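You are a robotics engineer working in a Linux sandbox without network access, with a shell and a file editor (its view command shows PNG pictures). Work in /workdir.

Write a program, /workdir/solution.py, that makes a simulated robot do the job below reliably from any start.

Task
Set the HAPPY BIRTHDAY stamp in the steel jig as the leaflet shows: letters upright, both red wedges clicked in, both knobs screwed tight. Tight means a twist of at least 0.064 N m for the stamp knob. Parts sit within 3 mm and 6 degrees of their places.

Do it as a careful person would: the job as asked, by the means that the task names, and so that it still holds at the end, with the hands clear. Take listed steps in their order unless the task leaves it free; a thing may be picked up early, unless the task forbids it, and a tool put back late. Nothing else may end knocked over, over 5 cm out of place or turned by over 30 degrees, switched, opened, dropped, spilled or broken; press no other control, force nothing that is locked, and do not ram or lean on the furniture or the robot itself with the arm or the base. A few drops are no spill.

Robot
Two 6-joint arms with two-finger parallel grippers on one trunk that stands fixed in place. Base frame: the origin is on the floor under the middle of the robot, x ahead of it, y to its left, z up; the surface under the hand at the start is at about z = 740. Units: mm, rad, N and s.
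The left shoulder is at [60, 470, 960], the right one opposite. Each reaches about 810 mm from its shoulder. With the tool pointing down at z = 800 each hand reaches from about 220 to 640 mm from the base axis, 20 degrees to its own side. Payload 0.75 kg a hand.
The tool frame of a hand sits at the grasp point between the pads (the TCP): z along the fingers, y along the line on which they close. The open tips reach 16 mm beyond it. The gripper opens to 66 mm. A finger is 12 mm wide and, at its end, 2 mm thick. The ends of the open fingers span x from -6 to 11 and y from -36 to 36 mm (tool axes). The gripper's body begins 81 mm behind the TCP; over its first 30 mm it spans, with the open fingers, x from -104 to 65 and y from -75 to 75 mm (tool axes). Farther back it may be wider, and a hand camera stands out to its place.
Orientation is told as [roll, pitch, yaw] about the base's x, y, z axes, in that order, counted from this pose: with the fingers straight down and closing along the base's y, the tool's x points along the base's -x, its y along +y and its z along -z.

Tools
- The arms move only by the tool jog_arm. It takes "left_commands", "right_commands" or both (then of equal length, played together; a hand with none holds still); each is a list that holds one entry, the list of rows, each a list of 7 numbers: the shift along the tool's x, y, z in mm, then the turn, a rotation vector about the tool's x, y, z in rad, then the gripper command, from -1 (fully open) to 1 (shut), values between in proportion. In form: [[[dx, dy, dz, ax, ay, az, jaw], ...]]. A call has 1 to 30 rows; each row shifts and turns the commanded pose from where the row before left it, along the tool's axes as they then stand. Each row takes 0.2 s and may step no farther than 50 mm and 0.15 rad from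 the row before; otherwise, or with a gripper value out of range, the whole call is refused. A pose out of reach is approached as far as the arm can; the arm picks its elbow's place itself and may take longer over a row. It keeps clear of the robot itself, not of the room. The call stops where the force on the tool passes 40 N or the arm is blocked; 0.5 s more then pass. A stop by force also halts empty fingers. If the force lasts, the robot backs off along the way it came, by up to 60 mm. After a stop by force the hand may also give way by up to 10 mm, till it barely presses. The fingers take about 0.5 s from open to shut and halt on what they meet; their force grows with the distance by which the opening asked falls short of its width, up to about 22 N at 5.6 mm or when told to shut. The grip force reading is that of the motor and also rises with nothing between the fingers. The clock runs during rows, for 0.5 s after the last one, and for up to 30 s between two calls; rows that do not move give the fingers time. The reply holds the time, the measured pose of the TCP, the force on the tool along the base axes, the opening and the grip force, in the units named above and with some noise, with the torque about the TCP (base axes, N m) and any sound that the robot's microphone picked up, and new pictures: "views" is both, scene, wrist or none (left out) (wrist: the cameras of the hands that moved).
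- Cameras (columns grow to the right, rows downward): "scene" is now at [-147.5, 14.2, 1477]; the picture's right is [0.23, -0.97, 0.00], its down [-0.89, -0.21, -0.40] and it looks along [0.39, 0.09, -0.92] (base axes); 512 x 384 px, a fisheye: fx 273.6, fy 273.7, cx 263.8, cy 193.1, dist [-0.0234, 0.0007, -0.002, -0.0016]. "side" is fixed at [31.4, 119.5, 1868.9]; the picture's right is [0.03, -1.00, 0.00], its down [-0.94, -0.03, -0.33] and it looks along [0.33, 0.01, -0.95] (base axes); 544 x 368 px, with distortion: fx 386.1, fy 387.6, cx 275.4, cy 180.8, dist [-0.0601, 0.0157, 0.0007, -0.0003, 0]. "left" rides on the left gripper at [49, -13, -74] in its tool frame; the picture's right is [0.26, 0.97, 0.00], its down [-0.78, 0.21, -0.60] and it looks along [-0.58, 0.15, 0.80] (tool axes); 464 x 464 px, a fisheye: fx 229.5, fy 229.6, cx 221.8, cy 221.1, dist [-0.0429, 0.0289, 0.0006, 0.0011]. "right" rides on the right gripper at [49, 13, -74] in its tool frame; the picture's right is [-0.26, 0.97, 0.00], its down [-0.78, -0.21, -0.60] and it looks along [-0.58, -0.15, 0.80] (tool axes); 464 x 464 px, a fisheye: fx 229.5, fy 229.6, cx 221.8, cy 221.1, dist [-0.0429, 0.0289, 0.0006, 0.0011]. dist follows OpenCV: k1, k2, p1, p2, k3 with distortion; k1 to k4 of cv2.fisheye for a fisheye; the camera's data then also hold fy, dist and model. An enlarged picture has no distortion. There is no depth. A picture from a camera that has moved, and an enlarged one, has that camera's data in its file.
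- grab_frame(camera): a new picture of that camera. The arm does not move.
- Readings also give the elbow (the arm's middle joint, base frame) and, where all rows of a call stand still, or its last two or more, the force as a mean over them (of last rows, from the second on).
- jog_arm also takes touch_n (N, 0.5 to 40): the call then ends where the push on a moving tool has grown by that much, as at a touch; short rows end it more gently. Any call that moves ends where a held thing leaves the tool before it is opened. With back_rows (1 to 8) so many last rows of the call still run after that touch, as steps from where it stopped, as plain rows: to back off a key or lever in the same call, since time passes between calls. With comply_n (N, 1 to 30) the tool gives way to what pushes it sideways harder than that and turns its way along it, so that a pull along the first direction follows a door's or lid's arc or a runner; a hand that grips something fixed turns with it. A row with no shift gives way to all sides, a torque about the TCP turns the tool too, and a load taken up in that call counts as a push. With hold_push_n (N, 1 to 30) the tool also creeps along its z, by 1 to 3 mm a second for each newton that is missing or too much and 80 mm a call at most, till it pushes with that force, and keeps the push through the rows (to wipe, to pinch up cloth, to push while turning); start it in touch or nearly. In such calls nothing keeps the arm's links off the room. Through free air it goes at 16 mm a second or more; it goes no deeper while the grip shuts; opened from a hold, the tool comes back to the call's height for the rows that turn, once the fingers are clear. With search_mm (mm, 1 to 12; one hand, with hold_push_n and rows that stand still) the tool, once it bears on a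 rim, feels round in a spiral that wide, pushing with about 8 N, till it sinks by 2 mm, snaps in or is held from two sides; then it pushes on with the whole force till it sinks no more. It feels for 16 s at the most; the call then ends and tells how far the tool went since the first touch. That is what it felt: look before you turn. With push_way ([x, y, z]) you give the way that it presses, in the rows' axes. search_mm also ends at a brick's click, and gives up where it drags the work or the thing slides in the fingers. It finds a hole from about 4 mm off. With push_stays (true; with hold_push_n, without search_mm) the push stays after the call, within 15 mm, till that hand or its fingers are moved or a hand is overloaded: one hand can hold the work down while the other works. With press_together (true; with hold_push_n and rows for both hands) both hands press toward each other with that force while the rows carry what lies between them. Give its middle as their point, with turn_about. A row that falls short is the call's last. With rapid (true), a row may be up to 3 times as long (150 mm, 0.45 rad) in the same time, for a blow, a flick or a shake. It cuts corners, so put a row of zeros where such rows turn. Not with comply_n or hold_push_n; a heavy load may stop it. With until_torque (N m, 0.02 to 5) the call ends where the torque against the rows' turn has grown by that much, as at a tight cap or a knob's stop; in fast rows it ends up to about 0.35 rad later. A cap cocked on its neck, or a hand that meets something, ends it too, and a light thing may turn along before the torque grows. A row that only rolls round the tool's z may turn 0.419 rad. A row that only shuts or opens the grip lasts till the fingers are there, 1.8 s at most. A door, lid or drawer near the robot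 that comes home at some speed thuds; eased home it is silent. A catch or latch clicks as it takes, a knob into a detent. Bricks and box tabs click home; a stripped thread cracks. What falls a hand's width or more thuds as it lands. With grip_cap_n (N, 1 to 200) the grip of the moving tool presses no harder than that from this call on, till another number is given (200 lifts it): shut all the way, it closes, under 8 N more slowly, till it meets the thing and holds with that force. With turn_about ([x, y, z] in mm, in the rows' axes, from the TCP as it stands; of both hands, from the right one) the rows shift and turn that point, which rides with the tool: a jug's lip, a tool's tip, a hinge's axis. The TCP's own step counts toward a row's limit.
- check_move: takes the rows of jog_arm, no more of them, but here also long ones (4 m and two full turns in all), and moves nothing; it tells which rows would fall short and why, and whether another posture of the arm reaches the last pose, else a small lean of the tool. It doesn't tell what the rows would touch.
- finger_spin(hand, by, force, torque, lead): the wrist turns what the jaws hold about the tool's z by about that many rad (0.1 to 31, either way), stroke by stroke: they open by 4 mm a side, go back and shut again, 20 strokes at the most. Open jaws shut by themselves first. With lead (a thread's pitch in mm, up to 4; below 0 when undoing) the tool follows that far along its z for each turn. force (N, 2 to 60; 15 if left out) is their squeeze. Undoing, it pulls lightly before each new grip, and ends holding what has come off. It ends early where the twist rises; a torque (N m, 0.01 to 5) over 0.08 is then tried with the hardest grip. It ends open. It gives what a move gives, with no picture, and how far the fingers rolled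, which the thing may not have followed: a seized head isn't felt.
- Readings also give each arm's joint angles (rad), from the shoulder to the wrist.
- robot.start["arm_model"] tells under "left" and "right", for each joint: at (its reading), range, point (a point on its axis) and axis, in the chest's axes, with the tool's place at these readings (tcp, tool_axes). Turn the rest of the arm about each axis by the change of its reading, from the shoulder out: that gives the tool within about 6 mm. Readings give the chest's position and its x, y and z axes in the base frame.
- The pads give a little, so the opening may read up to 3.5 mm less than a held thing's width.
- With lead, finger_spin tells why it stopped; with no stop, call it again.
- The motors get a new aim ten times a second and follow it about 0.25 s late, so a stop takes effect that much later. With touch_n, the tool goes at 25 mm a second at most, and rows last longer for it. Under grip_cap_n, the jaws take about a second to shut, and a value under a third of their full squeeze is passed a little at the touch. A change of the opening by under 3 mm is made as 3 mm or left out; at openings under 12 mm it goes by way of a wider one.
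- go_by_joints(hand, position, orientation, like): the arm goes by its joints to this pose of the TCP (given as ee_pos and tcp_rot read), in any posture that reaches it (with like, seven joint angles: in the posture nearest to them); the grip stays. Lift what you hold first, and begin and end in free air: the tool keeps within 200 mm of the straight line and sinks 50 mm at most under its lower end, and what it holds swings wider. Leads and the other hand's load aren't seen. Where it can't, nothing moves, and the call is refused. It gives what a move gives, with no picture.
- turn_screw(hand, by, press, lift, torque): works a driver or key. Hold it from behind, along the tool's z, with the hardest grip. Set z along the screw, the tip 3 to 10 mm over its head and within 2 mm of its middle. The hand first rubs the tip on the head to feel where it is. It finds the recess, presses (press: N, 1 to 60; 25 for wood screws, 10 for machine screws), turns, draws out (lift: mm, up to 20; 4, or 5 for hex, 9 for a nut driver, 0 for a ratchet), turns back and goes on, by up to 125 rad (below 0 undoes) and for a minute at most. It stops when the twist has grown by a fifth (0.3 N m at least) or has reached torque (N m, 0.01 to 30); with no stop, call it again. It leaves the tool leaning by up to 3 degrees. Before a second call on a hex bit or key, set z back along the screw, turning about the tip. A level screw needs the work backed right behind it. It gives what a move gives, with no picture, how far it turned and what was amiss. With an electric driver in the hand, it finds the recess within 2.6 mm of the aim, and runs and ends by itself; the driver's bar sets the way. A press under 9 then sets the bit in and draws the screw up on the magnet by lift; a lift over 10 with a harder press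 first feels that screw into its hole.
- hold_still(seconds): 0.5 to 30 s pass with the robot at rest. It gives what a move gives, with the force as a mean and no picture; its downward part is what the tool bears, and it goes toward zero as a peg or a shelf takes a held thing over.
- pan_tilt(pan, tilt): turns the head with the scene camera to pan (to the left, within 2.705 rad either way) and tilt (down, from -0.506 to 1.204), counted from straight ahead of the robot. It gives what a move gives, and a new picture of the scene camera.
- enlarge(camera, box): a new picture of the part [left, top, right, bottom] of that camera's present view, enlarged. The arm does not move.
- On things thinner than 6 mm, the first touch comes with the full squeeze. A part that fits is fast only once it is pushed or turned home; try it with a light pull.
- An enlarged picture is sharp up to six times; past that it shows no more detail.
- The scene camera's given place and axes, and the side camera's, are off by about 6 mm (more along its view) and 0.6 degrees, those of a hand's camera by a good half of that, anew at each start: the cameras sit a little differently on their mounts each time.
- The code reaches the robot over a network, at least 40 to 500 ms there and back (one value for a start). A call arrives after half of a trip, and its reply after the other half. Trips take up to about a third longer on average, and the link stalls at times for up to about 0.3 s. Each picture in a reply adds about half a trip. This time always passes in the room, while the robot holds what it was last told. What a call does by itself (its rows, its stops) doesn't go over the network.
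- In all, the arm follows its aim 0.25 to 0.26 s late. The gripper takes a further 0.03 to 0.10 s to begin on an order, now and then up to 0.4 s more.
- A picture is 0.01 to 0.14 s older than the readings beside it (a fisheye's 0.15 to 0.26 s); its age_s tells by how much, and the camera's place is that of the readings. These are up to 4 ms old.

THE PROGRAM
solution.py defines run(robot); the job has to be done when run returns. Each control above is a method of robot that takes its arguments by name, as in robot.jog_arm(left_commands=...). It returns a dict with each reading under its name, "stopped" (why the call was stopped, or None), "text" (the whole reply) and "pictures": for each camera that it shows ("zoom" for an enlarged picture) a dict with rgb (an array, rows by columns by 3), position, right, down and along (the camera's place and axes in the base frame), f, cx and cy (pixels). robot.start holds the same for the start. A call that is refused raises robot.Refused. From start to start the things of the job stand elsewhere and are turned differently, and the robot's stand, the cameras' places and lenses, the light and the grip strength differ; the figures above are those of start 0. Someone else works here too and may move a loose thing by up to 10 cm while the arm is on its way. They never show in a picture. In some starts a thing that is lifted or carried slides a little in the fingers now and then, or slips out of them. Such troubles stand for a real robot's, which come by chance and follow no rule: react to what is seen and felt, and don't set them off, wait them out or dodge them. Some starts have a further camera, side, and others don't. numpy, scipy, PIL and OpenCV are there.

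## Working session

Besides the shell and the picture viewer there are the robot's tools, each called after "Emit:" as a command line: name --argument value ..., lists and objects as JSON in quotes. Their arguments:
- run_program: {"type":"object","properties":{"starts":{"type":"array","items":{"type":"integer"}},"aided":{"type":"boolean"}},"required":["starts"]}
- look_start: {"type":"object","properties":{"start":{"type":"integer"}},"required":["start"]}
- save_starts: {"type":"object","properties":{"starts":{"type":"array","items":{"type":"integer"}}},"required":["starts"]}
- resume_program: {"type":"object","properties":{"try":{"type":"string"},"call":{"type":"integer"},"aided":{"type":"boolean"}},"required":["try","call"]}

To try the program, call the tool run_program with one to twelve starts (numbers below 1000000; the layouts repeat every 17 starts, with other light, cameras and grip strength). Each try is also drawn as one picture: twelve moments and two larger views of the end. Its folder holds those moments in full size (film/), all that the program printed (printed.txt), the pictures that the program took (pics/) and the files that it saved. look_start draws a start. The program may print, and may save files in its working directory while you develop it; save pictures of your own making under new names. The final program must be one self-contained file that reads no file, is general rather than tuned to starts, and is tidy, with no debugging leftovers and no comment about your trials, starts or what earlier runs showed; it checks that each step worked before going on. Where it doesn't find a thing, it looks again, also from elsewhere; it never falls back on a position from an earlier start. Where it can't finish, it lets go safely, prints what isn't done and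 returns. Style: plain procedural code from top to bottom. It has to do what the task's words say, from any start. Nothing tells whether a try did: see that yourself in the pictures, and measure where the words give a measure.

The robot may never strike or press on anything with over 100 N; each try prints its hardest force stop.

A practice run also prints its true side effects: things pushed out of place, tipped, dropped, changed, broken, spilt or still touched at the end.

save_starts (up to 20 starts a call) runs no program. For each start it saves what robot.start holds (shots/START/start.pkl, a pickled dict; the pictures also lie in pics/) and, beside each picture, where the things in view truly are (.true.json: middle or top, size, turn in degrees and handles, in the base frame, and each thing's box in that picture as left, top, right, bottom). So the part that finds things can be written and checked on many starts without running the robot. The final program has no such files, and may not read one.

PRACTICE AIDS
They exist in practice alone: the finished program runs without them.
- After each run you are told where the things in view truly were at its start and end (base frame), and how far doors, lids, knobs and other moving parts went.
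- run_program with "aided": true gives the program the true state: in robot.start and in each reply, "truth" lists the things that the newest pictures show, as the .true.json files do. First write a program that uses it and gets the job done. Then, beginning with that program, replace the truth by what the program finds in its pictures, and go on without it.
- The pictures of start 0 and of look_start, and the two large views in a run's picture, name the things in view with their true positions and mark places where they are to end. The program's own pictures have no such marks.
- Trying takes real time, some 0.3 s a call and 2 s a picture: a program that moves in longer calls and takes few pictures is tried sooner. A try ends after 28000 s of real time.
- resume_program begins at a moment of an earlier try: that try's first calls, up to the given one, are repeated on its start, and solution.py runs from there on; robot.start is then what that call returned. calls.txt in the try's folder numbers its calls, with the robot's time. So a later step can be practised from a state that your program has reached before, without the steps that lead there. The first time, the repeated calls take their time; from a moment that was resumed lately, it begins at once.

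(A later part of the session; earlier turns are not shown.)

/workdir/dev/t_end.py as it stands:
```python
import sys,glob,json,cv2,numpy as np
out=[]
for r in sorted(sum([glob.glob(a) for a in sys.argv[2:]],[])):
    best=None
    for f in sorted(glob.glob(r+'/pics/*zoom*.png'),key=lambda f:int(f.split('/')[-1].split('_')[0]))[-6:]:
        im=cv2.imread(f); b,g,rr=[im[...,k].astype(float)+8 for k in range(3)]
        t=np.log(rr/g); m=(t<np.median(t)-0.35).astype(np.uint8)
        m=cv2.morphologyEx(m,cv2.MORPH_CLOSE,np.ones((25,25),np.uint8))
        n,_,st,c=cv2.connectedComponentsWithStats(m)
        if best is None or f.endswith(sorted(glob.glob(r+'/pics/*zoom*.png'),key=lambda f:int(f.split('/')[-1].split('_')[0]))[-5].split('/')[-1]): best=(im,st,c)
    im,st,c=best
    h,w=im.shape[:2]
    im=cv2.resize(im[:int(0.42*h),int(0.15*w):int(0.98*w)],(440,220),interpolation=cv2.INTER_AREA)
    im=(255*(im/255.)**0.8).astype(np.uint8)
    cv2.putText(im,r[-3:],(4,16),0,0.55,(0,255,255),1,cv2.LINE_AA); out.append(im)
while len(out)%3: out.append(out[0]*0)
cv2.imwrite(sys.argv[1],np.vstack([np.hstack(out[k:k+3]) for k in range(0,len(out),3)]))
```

View /tmp/m.png

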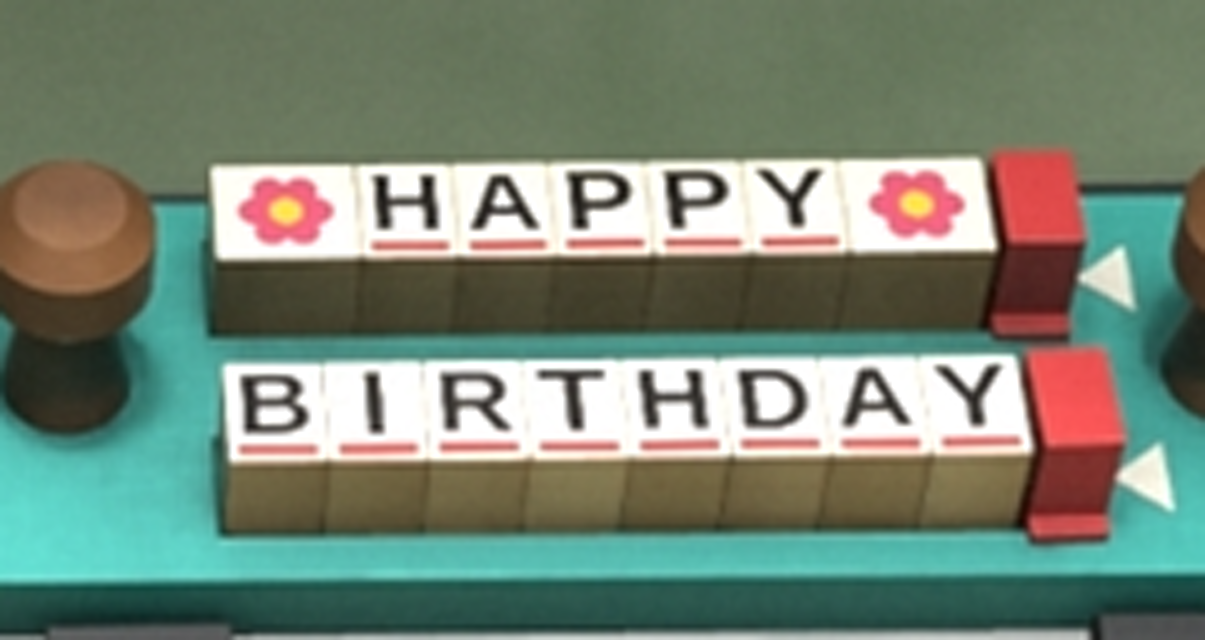

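View /workdir/runs/054_start280/film.png

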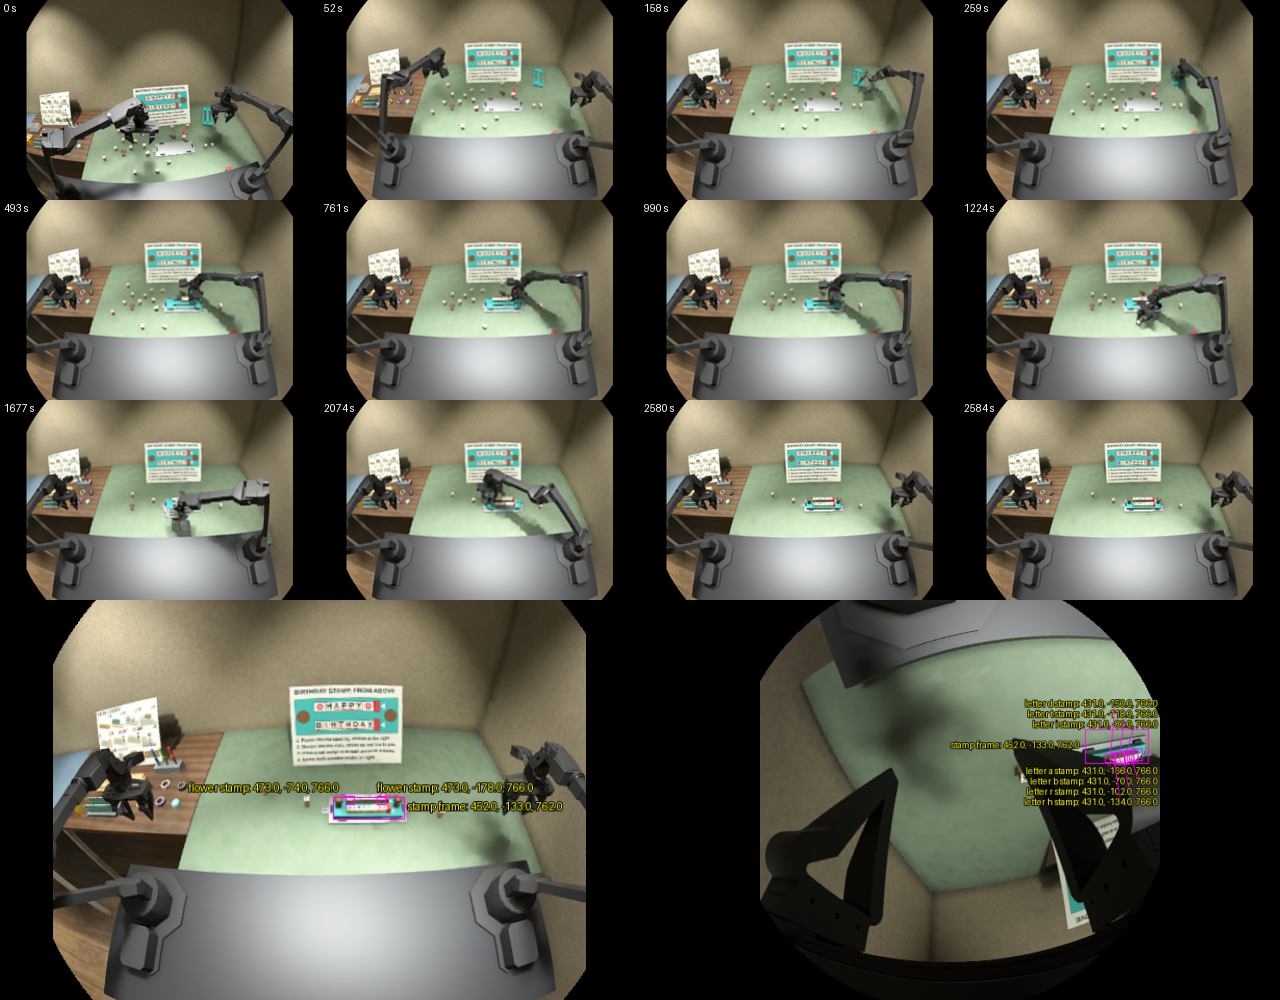

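Emit:
run_program --starts '[268,269,270,271,272,273,275,276,277,278,279,281]'

```text
start 268: the program ran to its end; ended at 2641 s after 1152 calls; force stops 0; side effects: none; picture: runs/055_start268/film.png
truly, at the start (base frame, mm): stamp frame middle [557.0, -285.0, 754.0], turned -107.0 degrees; flower stamp middle [326.0, 247.0, 758.0], turned 2.0 degrees; letter h stamp middle [323.0, -221.0, 758.0], turned 120.0 degrees; letter a stamp middle [300.0, -100.0, 758.0], turned -73.0 degrees; letter p stamp middle [404.0, 163.0, 758.0], turned -145.0 degrees; letter p stamp middle [577.0, 409.0, 758.0], turned 92.0 degrees; letter y stamp middle [638.0, 262.0, 758.0], turned 90.0 degrees; flower stamp middle [552.0, 38.0, 758.0], turned -4.0 degrees; letter b stamp middle [377.0, -287.0, 758.0], turned -38.0 degrees; letter i stamp middle [563.0, 212.0, 758.0], turned -113.0 degrees; letter r stamp middle [378.0, 240.0, 758.0], turned 64.0 degrees; letter t stamp middle [589.0, 269.0, 758.0], turned 82.0 degrees; letter h stamp middle [458.0, 317.0, 758.0], turned 32.0 degrees; letter d stamp middle [327.0, 357.0, 758.0], turned 128.0 degrees; letter a stamp middle [400.0, -391.0, 758.0], turned -64.0 degrees; letter y stamp middle [527.0, 149.0, 758.0], turned 176.0 degrees
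truly, at the end (base frame, mm): stamp frame middle [452.0, -33.0, 762.0], turned -90.0 degrees; flower stamp middle [473.0, 26.0, 766.0], turned 90.0 degrees; letter h stamp middle [473.0, 6.0, 766.0], turned -90.0 degrees; letter a stamp middle [431.0, -66.0, 766.0], turned -90.0 degrees; letter p stamp middle [473.0, -42.0, 766.0], turned -90.0 degrees; letter p stamp middle [473.0, -26.0, 766.0], turned -90.0 degrees; letter y stamp middle [431.0, -82.0, 766.0], turned -90.0 degrees; flower stamp middle [473.0, -78.0, 766.0], turned 90.0 degrees; letter b stamp middle [431.0, 30.0, 766.0], turned -90.0 degrees; letter i stamp middle [431.0, 14.0, 766.0], turned -90.0 degrees; letter r stamp middle [431.0, -2.0, 766.0], turned -90.0 degrees; letter t stamp middle [431.0, -18.0, 766.0], turned -90.0 degrees; letter h stamp middle [431.0, -34.0, 766.0], turned -90.0 degrees; letter d stamp middle [431.0, -50.0, 766.0], turned -90.0 degrees; letter a stamp middle [473.0, -10.0, 766.0], turned -90.0 degrees; letter y stamp middle [473.0, -58.0, 766.0], turned -90.0 degrees
The stamp is set: both wedges have clicked in, and the knobs have taken 0.14 and 0.10 N m.

start 269: the program ran to its end; ended at 2719 s after 1152 calls; force stops 0; side effects: none; picture: runs/055_start269/film.png
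truly, at the start (base frame, mm): stamp frame middle [621.0, -349.0, 754.0], turned -163.0 degrees; flower stamp middle [479.0, 308.0, 758.0], turned -39.0 degrees; letter h stamp middle [382.0, -61.0, 758.0], turned 100.0 degrees; letter a stamp middle [423.0, -472.0, 758.0], turned -163.0 degrees; letter p stamp middle [304.0, 218.0, 758.0], turned -104.0 degrees; letter p stamp middle [661.0, 366.0, 758.0], turned 114.0 degrees; letter y stamp middle [385.0, 102.0, 758.0], turned -50.0 degrees; flower stamp middle [324.0, -95.0, 758.0], turned 135.0 degrees; letter b stamp middle [373.0, 0.0, 758.0], turned 134.0 degrees; letter i stamp middle [368.0, 293.0, 758.0], turned -166.0 degrees; letter r stamp middle [353.0, 227.0, 758.0], turned 135.0 degrees; letter t stamp middle [685.0, 261.0, 758.0], turned 179.0 degrees; letter h stamp middle [605.0, 247.0, 758.0], turned 96.0 degrees; letter d stamp middle [575.0, 192.0, 758.0], turned 78.0 degrees; letter a stamp middle [554.0, 29.0, 758.0], turned 118.0 degrees; letter y stamp middle [434.0, 348.0, 758.0], turned -93.0 degrees
truly, at the end (base frame, mm): stamp frame middle [452.0, -33.0, 762.0], turned -90.0 degrees; flower stamp middle [473.0, -78.0, 766.0], turned -90.0 degrees; letter h stamp middle [473.0, 6.0, 766.0], turned -90.0 degrees; letter a stamp middle [473.0, -10.0, 766.0], turned -90.0 degrees; letter p stamp middle [473.0, -26.0, 766.0], turned -90.0 degrees; letter p stamp middle [473.0, -42.0, 766.0], turned -90.0 degrees; letter y stamp middle [431.0, -82.0, 766.0], turned -90.0 degrees; flower stamp middle [473.0, 26.0, 766.0], turned 90.0 degrees; letter b stamp middle [431.0, 30.0, 766.0], turned -90.0 degrees; letter i stamp middle [431.0, 14.0, 766.0], turned -90.0 degrees; letter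 r stamp middle [431.0, -2.0, 766.0], turned -90.0 degrees; letter t stamp middle [431.0, -18.0, 766.0], turned -90.0 degrees; letter h stamp middle [431.0, -34.0, 766.0], turned -90.0 degrees; letter d stamp middle [431.0, -50.0, 766.0], turned -90.0 degrees; letter a stamp middle [431.0, -66.0, 766.0], turned -90.0 degrees; letter y stamp middle [473.0, -58.0, 766.0], turned -90.0 degrees
The stamp is set: both wedges have clicked in, and the knobs have taken 0.15 and 0.09 N m.

start 270: the program ran to its end; ended at 2810 s after 1321 calls; force stops 0; side effects: none; picture: runs/055_start270/film.png
truly, at the start (base frame, mm): stamp frame middle [596.0, -265.0, 754.0], turned -94.0 degrees; flower stamp middle [615.0, 38.0, 758.0], turned -171.0 degrees; letter h stamp middle [473.0, -255.0, 758.0], turned -101.0 degrees; letter a stamp middle [371.0, -66.0, 758.0], turned -31.0 degrees; letter p stamp middle [324.0, 342.0, 758.0], turned -38.0 degrees; letter p stamp middle [369.0, 177.0, 758.0], turned 64.0 degrees; letter y stamp middle [531.0, 414.0, 758.0], turned -92.0 degrees; flower stamp middle [346.0, -150.0, 758.0], turned 104.0 degrees; letter b stamp middle [520.0, 8.0, 758.0], turned 106.0 degrees; letter i stamp middle [335.0, 254.0, 758.0], turned 65.0 degrees; letter r stamp middle [548.0, 351.0, 758.0], turned 94.0 degrees; letter t stamp middle [603.0, -112.0, 758.0], turned -61.0 degrees; letter h stamp middle [379.0, 64.0, 758.0], turned 164.0 degrees; letter d stamp middle [444.0, 328.0, 758.0], turned -7.0 degrees; letter a stamp middle [586.0, -13.0, 758.0], turned -34.0 degrees; letter y stamp middle [490.0, 259.0, 758.0], turned -82.0 degrees
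truly, at the end (base frame, mm): stamp frame middle [452.0, -33.0, 762.0], turned -90.0 degrees; flower stamp middle [473.0, -78.0, 766.0], turned 90.0 degrees; letter h stamp middle [473.0, 6.0, 766.0], turned -90.0 degrees; letter a stamp middle [473.0, -10.0, 766.0], turned -90.0 degrees; letter p stamp middle [473.0, -26.0, 766.0], turned -90.0 degrees; letter p stamp middle [473.0, -42.0, 766.0], turned -90.0 degrees; letter y stamp middle [473.0, -58.0, 766.0], turned -90.0 degrees; flower stamp middle [473.0, 26.0, 766.0], turned 90.0 degrees; letter b stamp middle [431.0, 30.0, 766.0], turned -90.0 degrees; letter i stamp middle [431.0, 14.0, 766.0], turned -90.0 degrees; letter r stamp middle [431.0, -2.0, 766.0], turned -90.0 degrees; letter t stamp middle [431.0, -18.0, 766.0], turned -90.0 degrees; letter h stamp middle [431.0, -34.0, 766.0], turned -90.0 degrees; letter d stamp middle [431.0, -50.0, 766.0], turned -90.0 degrees; letter a stamp middle [431.0, -66.0, 766.0], turned -90.0 degrees; letter y stamp middle [431.0, -82.0, 766.0], turned -90.0 degrees
Trouble in setting * in *HAPPY*: the stamp is not as it was seen.
Trouble in setting B in BIRTHDAY: the stamp has shifted too far in the fingers.
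Trouble in screwing the right knob tight: the knob does not go onto its stud.
The stamp is set: both wedges have clicked in, and the knobs have taken 0.17 and 0.19 N m.

start 271: the program ran to its end; ended at 2903 s after 1357 calls; force stops 0; side effects: none; picture: runs/055_start271/film.png
truly, at the start (base frame, mm): stamp frame middle [712.0, -343.0, 754.0], turned -163.0 degrees; flower stamp middle [586.0, 55.0, 758.0], turned 127.0 degrees; letter h stamp middle [296.0, -411.0, 758.0], turned -103.0 degrees; letter a stamp middle [449.0, -240.0, 758.0], turned 47.0 degrees; letter p stamp middle [510.0, 318.0, 758.0], turned 47.0 degrees; letter p stamp middle [591.0, 145.0, 758.0], turned 16.0 degrees; letter y stamp middle [381.0, 217.0, 758.0], turned -141.0 degrees; flower stamp middle [578.0, -69.0, 758.0], turned -90.0 degrees; letter b stamp middle [420.0, -95.0, 758.0], turned 131.0 degrees; letter i stamp middle [588.0, -9.0, 758.0], turned 107.0 degrees; letter r stamp middle [657.0, 130.0, 758.0], turned -120.0 degrees; letter t stamp middle [562.0, 216.0, 758.0], turned 25.0 degrees; letter h stamp middle [485.0, 114.0, 758.0], turned -118.0 degrees; letter d stamp middle [685.0, 252.0, 758.0], turned -154.0 degrees; letter a stamp middle [458.0, -401.0, 758.0], turned 128.0 degrees; letter y stamp middle [601.0, -137.0, 758.0], turned -69.0 degrees
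truly, at the end (base frame, mm): stamp frame middle [502.0, -82.0, 762.0], turned -90.0 degrees; flower stamp middle [523.0, -128.0, 766.0], turned -90.0 degrees; letter a stamp middle [481.0, -116.0, 766.0], turned -90.0 degrees; letter p stamp middle [523.0, -76.0, 766.0], turned -90.0 degrees; letter p stamp middle [523.0, -92.0, 766.0], turned -90.0 degrees; letter y stamp middle [523.0, -108.0, 766.0], turned -90.0 degrees; flower stamp middle [523.0, -24.0, 766.0], turned -91.0 degrees; letter b stamp middle [481.0, -20.0, 766.0], turned -90.0 degrees; letter i stamp middle [481.0, -36.0, 766.0], turned -90.0 degrees; letter r stamp middle [481.0, -52.0, 766.0], turned -90.0 degrees; letter t stamp middle [481.0, -68.0, 766.0], turned -90.0 degrees; letter h stamp middle [481.0, -84.0, 766.0], turned -90.0 degrees; letter d stamp middle [481.0, -100.0, 766.0], turned -90.0 degrees; letter a stamp middle [523.0, -60.0, 766.0], turned -90.0 degrees; letter y stamp middle [481.0, -132.0, 766.0], turned -90.0 degrees; locking wedge middle [523.0, -147.0, 767.0], turned -91.0 degrees
Trouble in putting the frame into the jig: the right arm was stopped: stopped in row 9 (right hand): the held thing left the tool; the commanded pose is now the measured one.
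Trouble in putting the frame into the jig: the frame cannot be brought to its place.
Trouble in putting the frame into the jig: the frame lies the wrong way round.
The stamp is set: both wedges have clicked in, and the knobs have taken 0.13 and 0.15 N m.

start 272: the program ran to its end; ended at 2767 s after 1212 calls; force stops 0; side effects: none; picture: runs/055_start272/film.png
truly, at the start (base frame, mm): stamp frame middle [587.0, -183.0, 754.0], turned -84.0 degrees; flower stamp middle [552.0, 87.0, 758.0], turned 15.0 degrees; letter h stamp middle [320.0, -451.0, 758.0], turned -106.0 degrees; letter a stamp middle [310.0, -364.0, 758.0], turned -36.0 degrees; letter p stamp middle [341.0, -79.0, 758.0], turned -2.0 degrees; letter p stamp middle [457.0, 260.0, 758.0], turned -176.0 degrees; letter y stamp middle [511.0, 238.0, 758.0], turned -146.0 degrees; flower stamp middle [476.0, -264.0, 758.0], turned 123.0 degrees; letter b stamp middle [419.0, -237.0, 758.0], turned 132.0 degrees; letter i stamp middle [612.0, 127.0, 758.0], turned 81.0 degrees; letter r stamp middle [651.0, 182.0, 758.0], turned -177.0 degrees; letter t stamp middle [404.0, 212.0, 758.0], turned 139.0 degrees; letter h stamp middle [390.0, 154.0, 758.0], turned -175.0 degrees; letter d stamp middle [642.0, 353.0, 758.0], turned 180.0 degrees; letter a stamp middle [535.0, -1.0, 758.0], turned -170.0 degrees; letter y stamp middle [608.0, 50.0, 758.0], turned 114.0 degrees
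truly, at the end (base frame, mm): stamp frame middle [452.0, -33.0, 762.0], turned -90.0 degrees; flower stamp middle [473.0, -78.0, 766.0], turned 90.0 degrees; letter h stamp middle [473.0, 6.0, 766.0], turned -90.0 degrees; letter a stamp middle [473.0, -10.0, 766.0], turned -90.0 degrees; letter p stamp middle [473.0, -26.0, 766.0], turned -90.0 degrees; letter p stamp middle [473.0, -42.0, 766.0], turned -90.0 degrees; letter y stamp middle [473.0, -58.0, 766.0], turned -90.0 degrees; flower stamp middle [473.0, 26.0, 766.0], turned -90.0 degrees; letter b stamp middle [431.0, 30.0, 766.0], turned -90.0 degrees; letter i stamp middle [431.0, 14.0, 766.0], turned -90.0 degrees; letter r stamp middle [431.0, -2.0, 766.0], turned -90.0 degrees; letter t stamp middle [431.0, -18.0, 766.0], turned -90.0 degrees; letter h stamp middle [431.0, -34.0, 766.0], turned -90.0 degrees; letter d stamp middle [431.0, -50.0, 766.0], turned -90.0 degrees; letter a stamp middle [431.0, -66.0, 766.0], turned -90.0 degrees; letter y stamp middle [431.0, -82.0, 766.0], turned -90.0 degrees
Trouble in setting A in BIRTHDAY: the right hand does not get where it is sent.
The stamp is set: both wedges have clicked in, and the knobs have taken 0.17 and 0.10 N m.

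start 273: the program ran to its end; ended at 2663 s after 1187 calls; force stops 0; side effects: none; picture: runs/055_start273/film.png
truly, at the start (base frame, mm): stamp frame middle [708.0, -394.0, 754.0], turned 169.0 degrees; flower stamp middle [557.0, 21.0, 758.0], turned -134.0 degrees; letter h stamp middle [318.0, 57.0, 758.0], turned 23.0 degrees; letter a stamp middle [534.0, -59.0, 758.0], turned 4.0 degrees; letter p stamp middle [565.0, 69.0, 758.0], turned 3.0 degrees; letter p stamp middle [384.0, 74.0, 758.0], turned -133.0 degrees; letter y stamp middle [615.0, 307.0, 758.0], turned 155.0 degrees; flower stamp middle [337.0, -359.0, 758.0], turned 55.0 degrees; letter b stamp middle [610.0, -201.0, 758.0], turned -135.0 degrees; letter i stamp middle [337.0, 172.0, 758.0], turned -41.0 degrees; letter r stamp middle [388.0, 255.0, 758.0], turned 89.0 degrees; letter t stamp middle [428.0, 288.0, 758.0], turned 75.0 degrees; letter h stamp middle [344.0, 428.0, 758.0], turned 141.0 degrees; letter d stamp middle [585.0, 363.0, 758.0], turned 112.0 degrees; letter a stamp middle [514.0, 131.0, 758.0], turned -34.0 degrees; letter y stamp middle [520.0, 87.0, 758.0], turned -153.0 degrees
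truly, at the end (base frame, mm): stamp frame middle [452.0, -33.0, 762.0], turned -90.0 degrees; flower stamp middle [473.0, -78.0, 766.0], turned -90.0 degrees; letter h stamp middle [431.0, -34.0, 766.0], turned -90.0 degrees; letter a stamp middle [431.0, -66.0, 766.0], turned -90.0 degrees; letter p stamp middle [473.0, -42.0, 766.0], turned -90.0 degrees; letter p stamp middle [473.0, -26.0, 766.0], turned -90.0 degrees; letter y stamp middle [431.0, -82.0, 766.0], turned -90.0 degrees; flower stamp middle [473.0, 26.0, 766.0], turned -90.0 degrees; letter b stamp middle [431.0, 30.0, 766.0], turned -90.0 degrees; letter i stamp middle [431.0, 14.0, 766.0], turned -90.0 degrees; letter r stamp middle [431.0, -2.0, 766.0], turned -90.0 degrees; letter t stamp middle [431.0, -18.0, 766.0], turned -90.0 degrees; letter h stamp middle [473.0, 6.0, 766.0], turned -90.0 degrees; letter d stamp middle [431.0, -50.0, 766.0], turned -90.0 degrees; letter a stamp middle [473.0, -10.0, 766.0], turned -90.0 degrees; letter y stamp middle [473.0, -58.0, 766.0], turned -90.0 degrees
Trouble in setting * in *HAPPY*: the stamp is not as it was seen.
The stamp is set: both wedges have clicked in, and the knobs have taken 0.33 and 0.23 N m.

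start 275: the program ran to its end; ended at 2494 s after 1175 calls; force stops 0; side effects: none; picture: runs/055_start275/film.png
truly, at the start (base frame, mm): stamp frame middle [616.0, -330.0, 754.0], turned -98.0 degrees; flower stamp middle [652.0, 257.0, 758.0], turned 88.0 degrees; letter h stamp middle [289.0, -391.0, 758.0], turned 62.0 degrees; letter a stamp middle [517.0, -53.0, 758.0], turned 14.0 degrees; letter p stamp middle [613.0, 357.0, 758.0], turned -153.0 degrees; letter p stamp middle [714.0, 210.0, 758.0], turned -100.0 degrees; letter y stamp middle [394.0, 368.0, 758.0], turned -47.0 degrees; flower stamp middle [557.0, -108.0, 758.0], turned 162.0 degrees; letter b stamp middle [469.0, -447.0, 758.0], turned 154.0 degrees; letter i stamp middle [360.0, 102.0, 758.0], turned 81.0 degrees; letter r stamp middle [241.0, 188.0, 758.0], turned 118.0 degrees; letter t stamp middle [420.0, 196.0, 758.0], turned -26.0 degrees; letter h stamp middle [388.0, 11.0, 758.0], turned -173.0 degrees; letter d stamp middle [277.0, 55.0, 758.0], turned -139.0 degrees; letter a stamp middle [574.0, 57.0, 758.0], turned 129.0 degrees; letter y stamp middle [517.0, 109.0, 758.0], turned -132.0 degrees
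truly, at the end (base frame, mm): stamp frame middle [452.0, -33.0, 762.0], turned -90.0 degrees; flower stamp middle [473.0, -78.0, 766.0], turned 90.0 degrees; letter h stamp middle [431.0, -34.0, 766.0], turned -90.0 degrees; letter a stamp middle [473.0, -10.0, 766.0], turned -90.0 degrees; letter p stamp middle [473.0, -26.0, 766.0], turned -90.0 degrees; letter p stamp middle [473.0, -42.0, 766.0], turned -90.0 degrees; letter y stamp middle [473.0, -58.0, 766.0], turned -90.0 degrees; flower stamp middle [473.0, 26.0, 766.0], turned -90.0 degrees; letter b stamp middle [431.0, 30.0, 766.0], turned -90.0 degrees; letter i stamp middle [431.0, 14.0, 766.0], turned -90.0 degrees; letter r stamp middle [431.0, -2.0, 766.0], turned -90.0 degrees; letter t stamp middle [431.0, -18.0, 766.0], turned -90.0 degrees; letter h stamp middle [473.0, 6.0, 766.0], turned -90.0 degrees; letter d stamp middle [431.0, -50.0, 766.0], turned -90.0 degrees; letter a stamp middle [431.0, -66.0, 766.0], turned -90.0 degrees; letter y stamp middle [431.0, -82.0, 766.0], turned -90.0 degrees
Trouble in clicking the wedge in after BIRTHDAY: the wedge is not as it was seen.
The stamp is set: both wedges have clicked in, and the knobs have taken 0.28 and 0.19 N m.

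start 276: the program ran to its end; ended at 2387 s after 1167 calls; force stops 0; side effects: none; picture: runs/055_start276/film.png
truly, at the start (base frame, mm): stamp frame middle [566.0, -490.0, 754.0], turned 3.0 degrees; flower stamp middle [299.0, -3.0, 758.0], turned -117.0 degrees; letter h stamp middle [485.0, -260.0, 758.0], turned 138.0 degrees; letter a stamp middle [494.0, -395.0, 758.0], turned -164.0 degrees; letter p stamp middle [404.0, 86.0, 758.0], turned -72.0 degrees; letter p stamp middle [319.0, -47.0, 758.0], turned -61.0 degrees; letter y stamp middle [347.0, -102.0, 758.0], turned 170.0 degrees; flower stamp middle [549.0, -185.0, 758.0], turned 95.0 degrees; letter b stamp middle [427.0, -276.0, 758.0], turned 22.0 degrees; letter i stamp middle [552.0, -132.0, 758.0], turned -8.0 degrees; letter r stamp middle [430.0, 296.0, 758.0], turned 70.0 degrees; letter t stamp middle [584.0, 75.0, 758.0], turned -55.0 degrees; letter h stamp middle [539.0, 316.0, 758.0], turned -86.0 degrees; letter d stamp middle [511.0, 356.0, 758.0], turned 12.0 degrees; letter a stamp middle [389.0, -218.0, 758.0], turned 116.0 degrees; letter y stamp middle [398.0, 213.0, 758.0], turned 48.0 degrees
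truly, at the end (base frame, mm): stamp frame middle [452.0, -83.0, 762.0], turned -90.0 degrees; flower stamp middle [473.0, -25.0, 766.0], turned -90.0 degrees; letter h stamp middle [473.0, -45.0, 766.0], turned -90.0 degrees; letter a stamp middle [431.0, -117.0, 766.0], turned -90.0 degrees; letter p stamp middle [473.0, -93.0, 766.0], turned -90.0 degrees; letter p stamp middle [473.0, -77.0, 766.0], turned -90.0 degrees; letter y stamp middle [473.0, -109.0, 766.0], turned -90.0 degrees; flower stamp middle [473.0, -129.0, 766.0], turned 90.0 degrees; letter b stamp middle [431.0, -21.0, 766.0], turned -90.0 degrees; letter i stamp middle [431.0, -37.0, 766.0], turned -90.0 degrees; letter r stamp middle [431.0, -53.0, 766.0], turned -90.0 degrees; letter t stamp middle [431.0, -69.0, 766.0], turned -90.0 degrees; letter h stamp middle [431.0, -85.0, 766.0], turned -90.0 degrees; letter d stamp middle [431.0, -101.0, 766.0], turned -90.0 degrees; letter a stamp middle [473.0, -61.0, 766.0], turned -90.0 degrees; letter y stamp middle [431.0, -133.0, 766.0], turned -90.0 degrees
The stamp is set: both wedges have clicked in, and the knobs have taken 0.13 and 0.21 N m.

start 277: the program ran to its end; ended at 2621 s after 1238 calls; force stops 0; side effects: none; picture: runs/055_start277/film.png
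truly, at the start (base frame, mm): stamp frame middle [543.0, -333.0, 754.0], turned -118.0 degrees; flower stamp middle [453.0, 225.0, 758.0], turned 113.0 degrees; letter h stamp middle [567.0, 10.0, 758.0], turned 48.0 degrees; letter a stamp middle [411.0, -345.0, 758.0], turned 89.0 degrees; letter p stamp middle [353.0, 381.0, 758.0], turned 8.0 degrees; letter p stamp middle [450.0, 374.0, 758.0], turned -108.0 degrees; letter y stamp middle [630.0, -44.0, 758.0], turned -3.0 degrees; flower stamp middle [322.0, -82.0, 758.0], turned 170.0 degrees; letter b stamp middle [392.0, -415.0, 758.0], turned -100.0 degrees; letter i stamp middle [358.0, -19.0, 758.0], turned 156.0 degrees; letter r stamp middle [526.0, 66.0, 758.0], turned 141.0 degrees; letter t stamp middle [564.0, 260.0, 758.0], turned -61.0 degrees; letter h stamp middle [620.0, 285.0, 758.0], turned -166.0 degrees; letter d stamp middle [351.0, 44.0, 758.0], turned 93.0 degrees; letter a stamp middle [565.0, -175.0, 758.0], turned 19.0 degrees; letter y stamp middle [631.0, 221.0, 758.0], turned 25.0 degrees
truly, at the end (base frame, mm): stamp frame middle [452.0, -33.0, 762.0], turned -90.0 degrees; flower stamp middle [473.0, -78.0, 766.0], turned 90.0 degrees; letter h stamp middle [431.0, -34.0, 766.0], turned -90.0 degrees; letter a stamp middle [473.0, -10.0, 766.0], turned -90.0 degrees; letter p stamp middle [473.0, -26.0, 766.0], turned -90.0 degrees; letter p stamp middle [473.0, -42.0, 766.0], turned -90.0 degrees; letter y stamp middle [431.0, -82.0, 766.0], turned -90.0 degrees; flower stamp middle [473.0, 26.0, 766.0], turned 90.0 degrees; letter b stamp middle [431.0, 30.0, 766.0], turned -90.0 degrees; letter i stamp middle [431.0, 14.0, 766.0], turned -90.0 degrees; letter r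 stamp middle [431.0, -2.0, 766.0], turned -90.0 degrees; letter t stamp middle [431.0, -18.0, 766.0], turned -90.0 degrees; letter h stamp middle [473.0, 6.0, 766.0], turned -90.0 degrees; letter d stamp middle [431.0, -50.0, 766.0], turned -90.0 degrees; letter a stamp middle [431.0, -66.0, 766.0], turned -90.0 degrees; letter y stamp middle [473.0, -58.0, 766.0], turned -90.0 degrees
Trouble in setting * in *HAPPY*: the stamp is not as it was seen.
The stamp is set: both wedges have clicked in, and the knobs have taken 0.19 and 0.10 N m.

start 278: the program ran to its end; ended at 2771 s after 1161 calls; force stops 0; side effects: none; picture: runs/055_start278/film.png
truly, at the start (base frame, mm): stamp frame middle [574.0, -348.0, 754.0], turned -42.0 degrees; flower stamp middle [267.0, -90.0, 758.0], turned 105.0 degrees; letter h stamp middle [550.0, -139.0, 758.0], turned 7.0 degrees; letter a stamp middle [353.0, 59.0, 758.0], turned -10.0 degrees; letter p stamp middle [624.0, 280.0, 758.0], turned 105.0 degrees; letter p stamp middle [575.0, 215.0, 758.0], turned -54.0 degrees; letter y stamp middle [425.0, 401.0, 758.0], turned 54.0 degrees; flower stamp middle [321.0, -206.0, 758.0], turned -123.0 degrees; letter b stamp middle [404.0, -460.0, 758.0], turned -50.0 degrees; letter i stamp middle [268.0, 200.0, 758.0], turned -103.0 degrees; letter r stamp middle [424.0, 106.0, 758.0], turned 106.0 degrees; letter t stamp middle [519.0, 93.0, 758.0], turned -135.0 degrees; letter h stamp middle [561.0, 26.0, 758.0], turned -134.0 degrees; letter d stamp middle [341.0, 190.0, 758.0], turned 150.0 degrees; letter a stamp middle [376.0, -10.0, 758.0], turned 71.0 degrees; letter y stamp middle [609.0, -27.0, 758.0], turned 80.0 degrees
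truly, at the end (base frame, mm): stamp frame middle [452.0, -33.0, 762.0], turned -90.0 degrees; flower stamp middle [473.0, 26.0, 766.0], turned 90.0 degrees; letter h stamp middle [431.0, -34.0, 766.0], turned -90.0 degrees; letter a stamp middle [473.0, -10.0, 766.0], turned -90.0 degrees; letter p stamp middle [473.0, -42.0, 766.0], turned -90.0 degrees; letter p stamp middle [473.0, -26.0, 766.0], turned -90.0 degrees; letter y stamp middle [473.0, -58.0, 766.0], turned -90.0 degrees; flower stamp middle [473.0, -78.0, 766.0], turned -90.0 degrees; letter b stamp middle [431.0, 30.0, 766.0], turned -90.0 degrees; letter i stamp middle [431.0, 14.0, 766.0], turned -90.0 degrees; letter r stamp middle [431.0, -2.0, 766.0], turned -90.0 degrees; letter t stamp middle [431.0, -18.0, 766.0], turned -90.0 degrees; letter h stamp middle [473.0, 6.0, 766.0], turned -90.0 degrees; letter d stamp middle [431.0, -50.0, 766.0], turned -90.0 degrees; letter a stamp middle [431.0, -66.0, 766.0], turned -90.0 degrees; letter y stamp middle [431.0, -82.0, 766.0], turned -90.0 degrees
The stamp is set: both wedges have clicked in, and the knobs have taken 0.11 and 0.13 N m.

start 279: the program ran to its end; ended at 2696 s after 1212 calls; force stops 0; side effects: none; picture: runs/055_start279/film.png
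truly, at the start (base frame, mm): stamp frame middle [615.0, -313.0, 754.0], turned -80.0 degrees; flower stamp middle [491.0, 277.0, 758.0], turned -102.0 degrees; letter h stamp middle [397.0, -423.0, 758.0], turned 137.0 degrees; letter a stamp middle [416.0, -333.0, 758.0], turned 161.0 degrees; letter p stamp middle [351.0, 17.0, 758.0], turned 141.0 degrees; letter p stamp middle [577.0, 239.0, 758.0], turned -8.0 degrees; letter y stamp middle [590.0, 193.0, 758.0], turned 80.0 degrees; flower stamp middle [513.0, -383.0, 758.0], turned 104.0 degrees; letter b stamp middle [470.0, -339.0, 758.0], turned 110.0 degrees; letter i stamp middle [472.0, 330.0, 758.0], turned 115.0 degrees; letter r stamp middle [463.0, 213.0, 758.0], turned 57.0 degrees; letter t stamp middle [364.0, -74.0, 758.0], turned -88.0 degrees; letter h stamp middle [577.0, 16.0, 758.0], turned -140.0 degrees; letter d stamp middle [641.0, -22.0, 758.0], turned 132.0 degrees; letter a stamp middle [650.0, -85.0, 758.0], turned 7.0 degrees; letter y stamp middle [431.0, 110.0, 758.0], turned 98.0 degrees
truly, at the end (base frame, mm): stamp frame middle [502.0, -33.0, 762.0], turned -90.0 degrees; flower stamp middle [523.0, -78.0, 766.0], turned -90.0 degrees; letter h stamp middle [481.0, -34.0, 766.0], turned -90.0 degrees; letter a stamp middle [523.0, -10.0, 766.0], turned -90.0 degrees; letter p stamp middle [523.0, -26.0, 766.0], turned -90.0 degrees; letter p stamp middle [523.0, -42.0, 766.0], turned -90.0 degrees; letter y stamp middle [481.0, -82.0, 766.0], turned -90.0 degrees; flower stamp middle [524.0, 26.0, 766.0], turned -91.0 degrees; letter b stamp middle [482.0, 30.0, 766.0], turned -91.0 degrees; letter i stamp middle [481.0, 14.0, 766.0], turned -90.0 degrees; letter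 r stamp middle [481.0, -2.0, 766.0], turned -90.0 degrees; letter t stamp middle [481.0, -18.0, 766.0], turned -90.0 degrees; letter h stamp middle [523.0, 6.0, 766.0], turned -90.0 degrees; letter d stamp middle [481.0, -50.0, 766.0], turned -90.0 degrees; letter a stamp middle [481.0, -66.0, 766.0], turned -90.0 degrees; letter y stamp middle [523.0, -58.0, 766.0], turned -90.0 degrees
The stamp is set: both wedges have clicked in, and the knobs have taken 0.12 and 0.17 N m.

start 281: the program ran to its end; ended at 2933 s after 1324 calls; force stops 0; side effects: none; picture: runs/055_start281/film.png
truly, at the start (base frame, mm): stamp frame middle [630.0, -318.0, 754.0], turned -86.0 degrees; flower stamp middle [653.0, 30.0, 758.0], turned -113.0 degrees; letter h stamp middle [362.0, -306.0, 758.0], turned 66.0 degrees; letter a stamp middle [741.0, -389.0, 758.0], turned -27.0 degrees; letter p stamp middle [412.0, 42.0, 758.0], turned -111.0 degrees; letter p stamp middle [523.0, 417.0, 758.0], turned 38.0 degrees; letter y stamp middle [456.0, 404.0, 758.0], turned -94.0 degrees; flower stamp middle [542.0, -309.0, 758.0], turned 45.0 degrees; letter b stamp middle [590.0, 32.0, 758.0], turned 102.0 degrees; letter i stamp middle [273.0, 342.0, 758.0], turned -104.0 degrees; letter r stamp middle [346.0, 239.0, 758.0], turned 178.0 degrees; letter t stamp middle [545.0, 312.0, 758.0], turned 87.0 degrees; letter h stamp middle [592.0, 206.0, 758.0], turned -155.0 degrees; letter d stamp middle [758.0, 275.0, 758.0], turned 171.0 degrees; letter a stamp middle [393.0, -383.0, 758.0], turned 105.0 degrees; letter y stamp middle [391.0, 92.0, 758.0], turned -59.0 degrees
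truly, at the end (base frame, mm): stamp frame middle [502.0, -33.0, 762.0], turned -90.0 degrees; flower stamp middle [523.0, -78.0, 766.0], turned -90.0 degrees; letter h stamp middle [523.0, 6.0, 766.0], turned -90.0 degrees; letter a stamp middle [481.0, -66.0, 766.0], turned -90.0 degrees; letter p stamp middle [523.0, -26.0, 766.0], turned -90.0 degrees; letter p stamp middle [523.0, -42.0, 766.0], turned -90.0 degrees; letter y stamp middle [481.0, -82.0, 766.0], turned -90.0 degrees; flower stamp middle [523.0, 26.0, 766.0], turned 90.0 degrees; letter b stamp middle [481.0, 30.0, 766.0], turned -90.0 degrees; letter i stamp middle [481.0, 14.0, 766.0], turned -90.0 degrees; letter r stamp middle [481.0, -2.0, 766.0], turned -90.0 degrees; letter t stamp middle [481.0, -18.0, 766.0], turned -90.0 degrees; letter h stamp middle [481.0, -34.0, 766.0], turned -90.0 degrees; letter d stamp middle [481.0, -50.0, 766.0], turned -90.0 degrees; letter a stamp middle [523.0, -10.0, 766.0], turned -90.0 degrees; letter y stamp middle [523.0, -58.0, 766.0], turned -90.0 degrees
The stamp is set: both wedges have clicked in, and the knobs have taken 0.13 and 0.16 N m.
```

```bash
cd /workdir; python3 dev/t_end.py /tmp/end.png 'runs/055*'; md5sum solution.py dev/final_054.py
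```

```text
c34da0280dc5c8c223884081681ec743  solution.py
c34da0280dc5c8c223884081681ec743  dev/final_054.py
```

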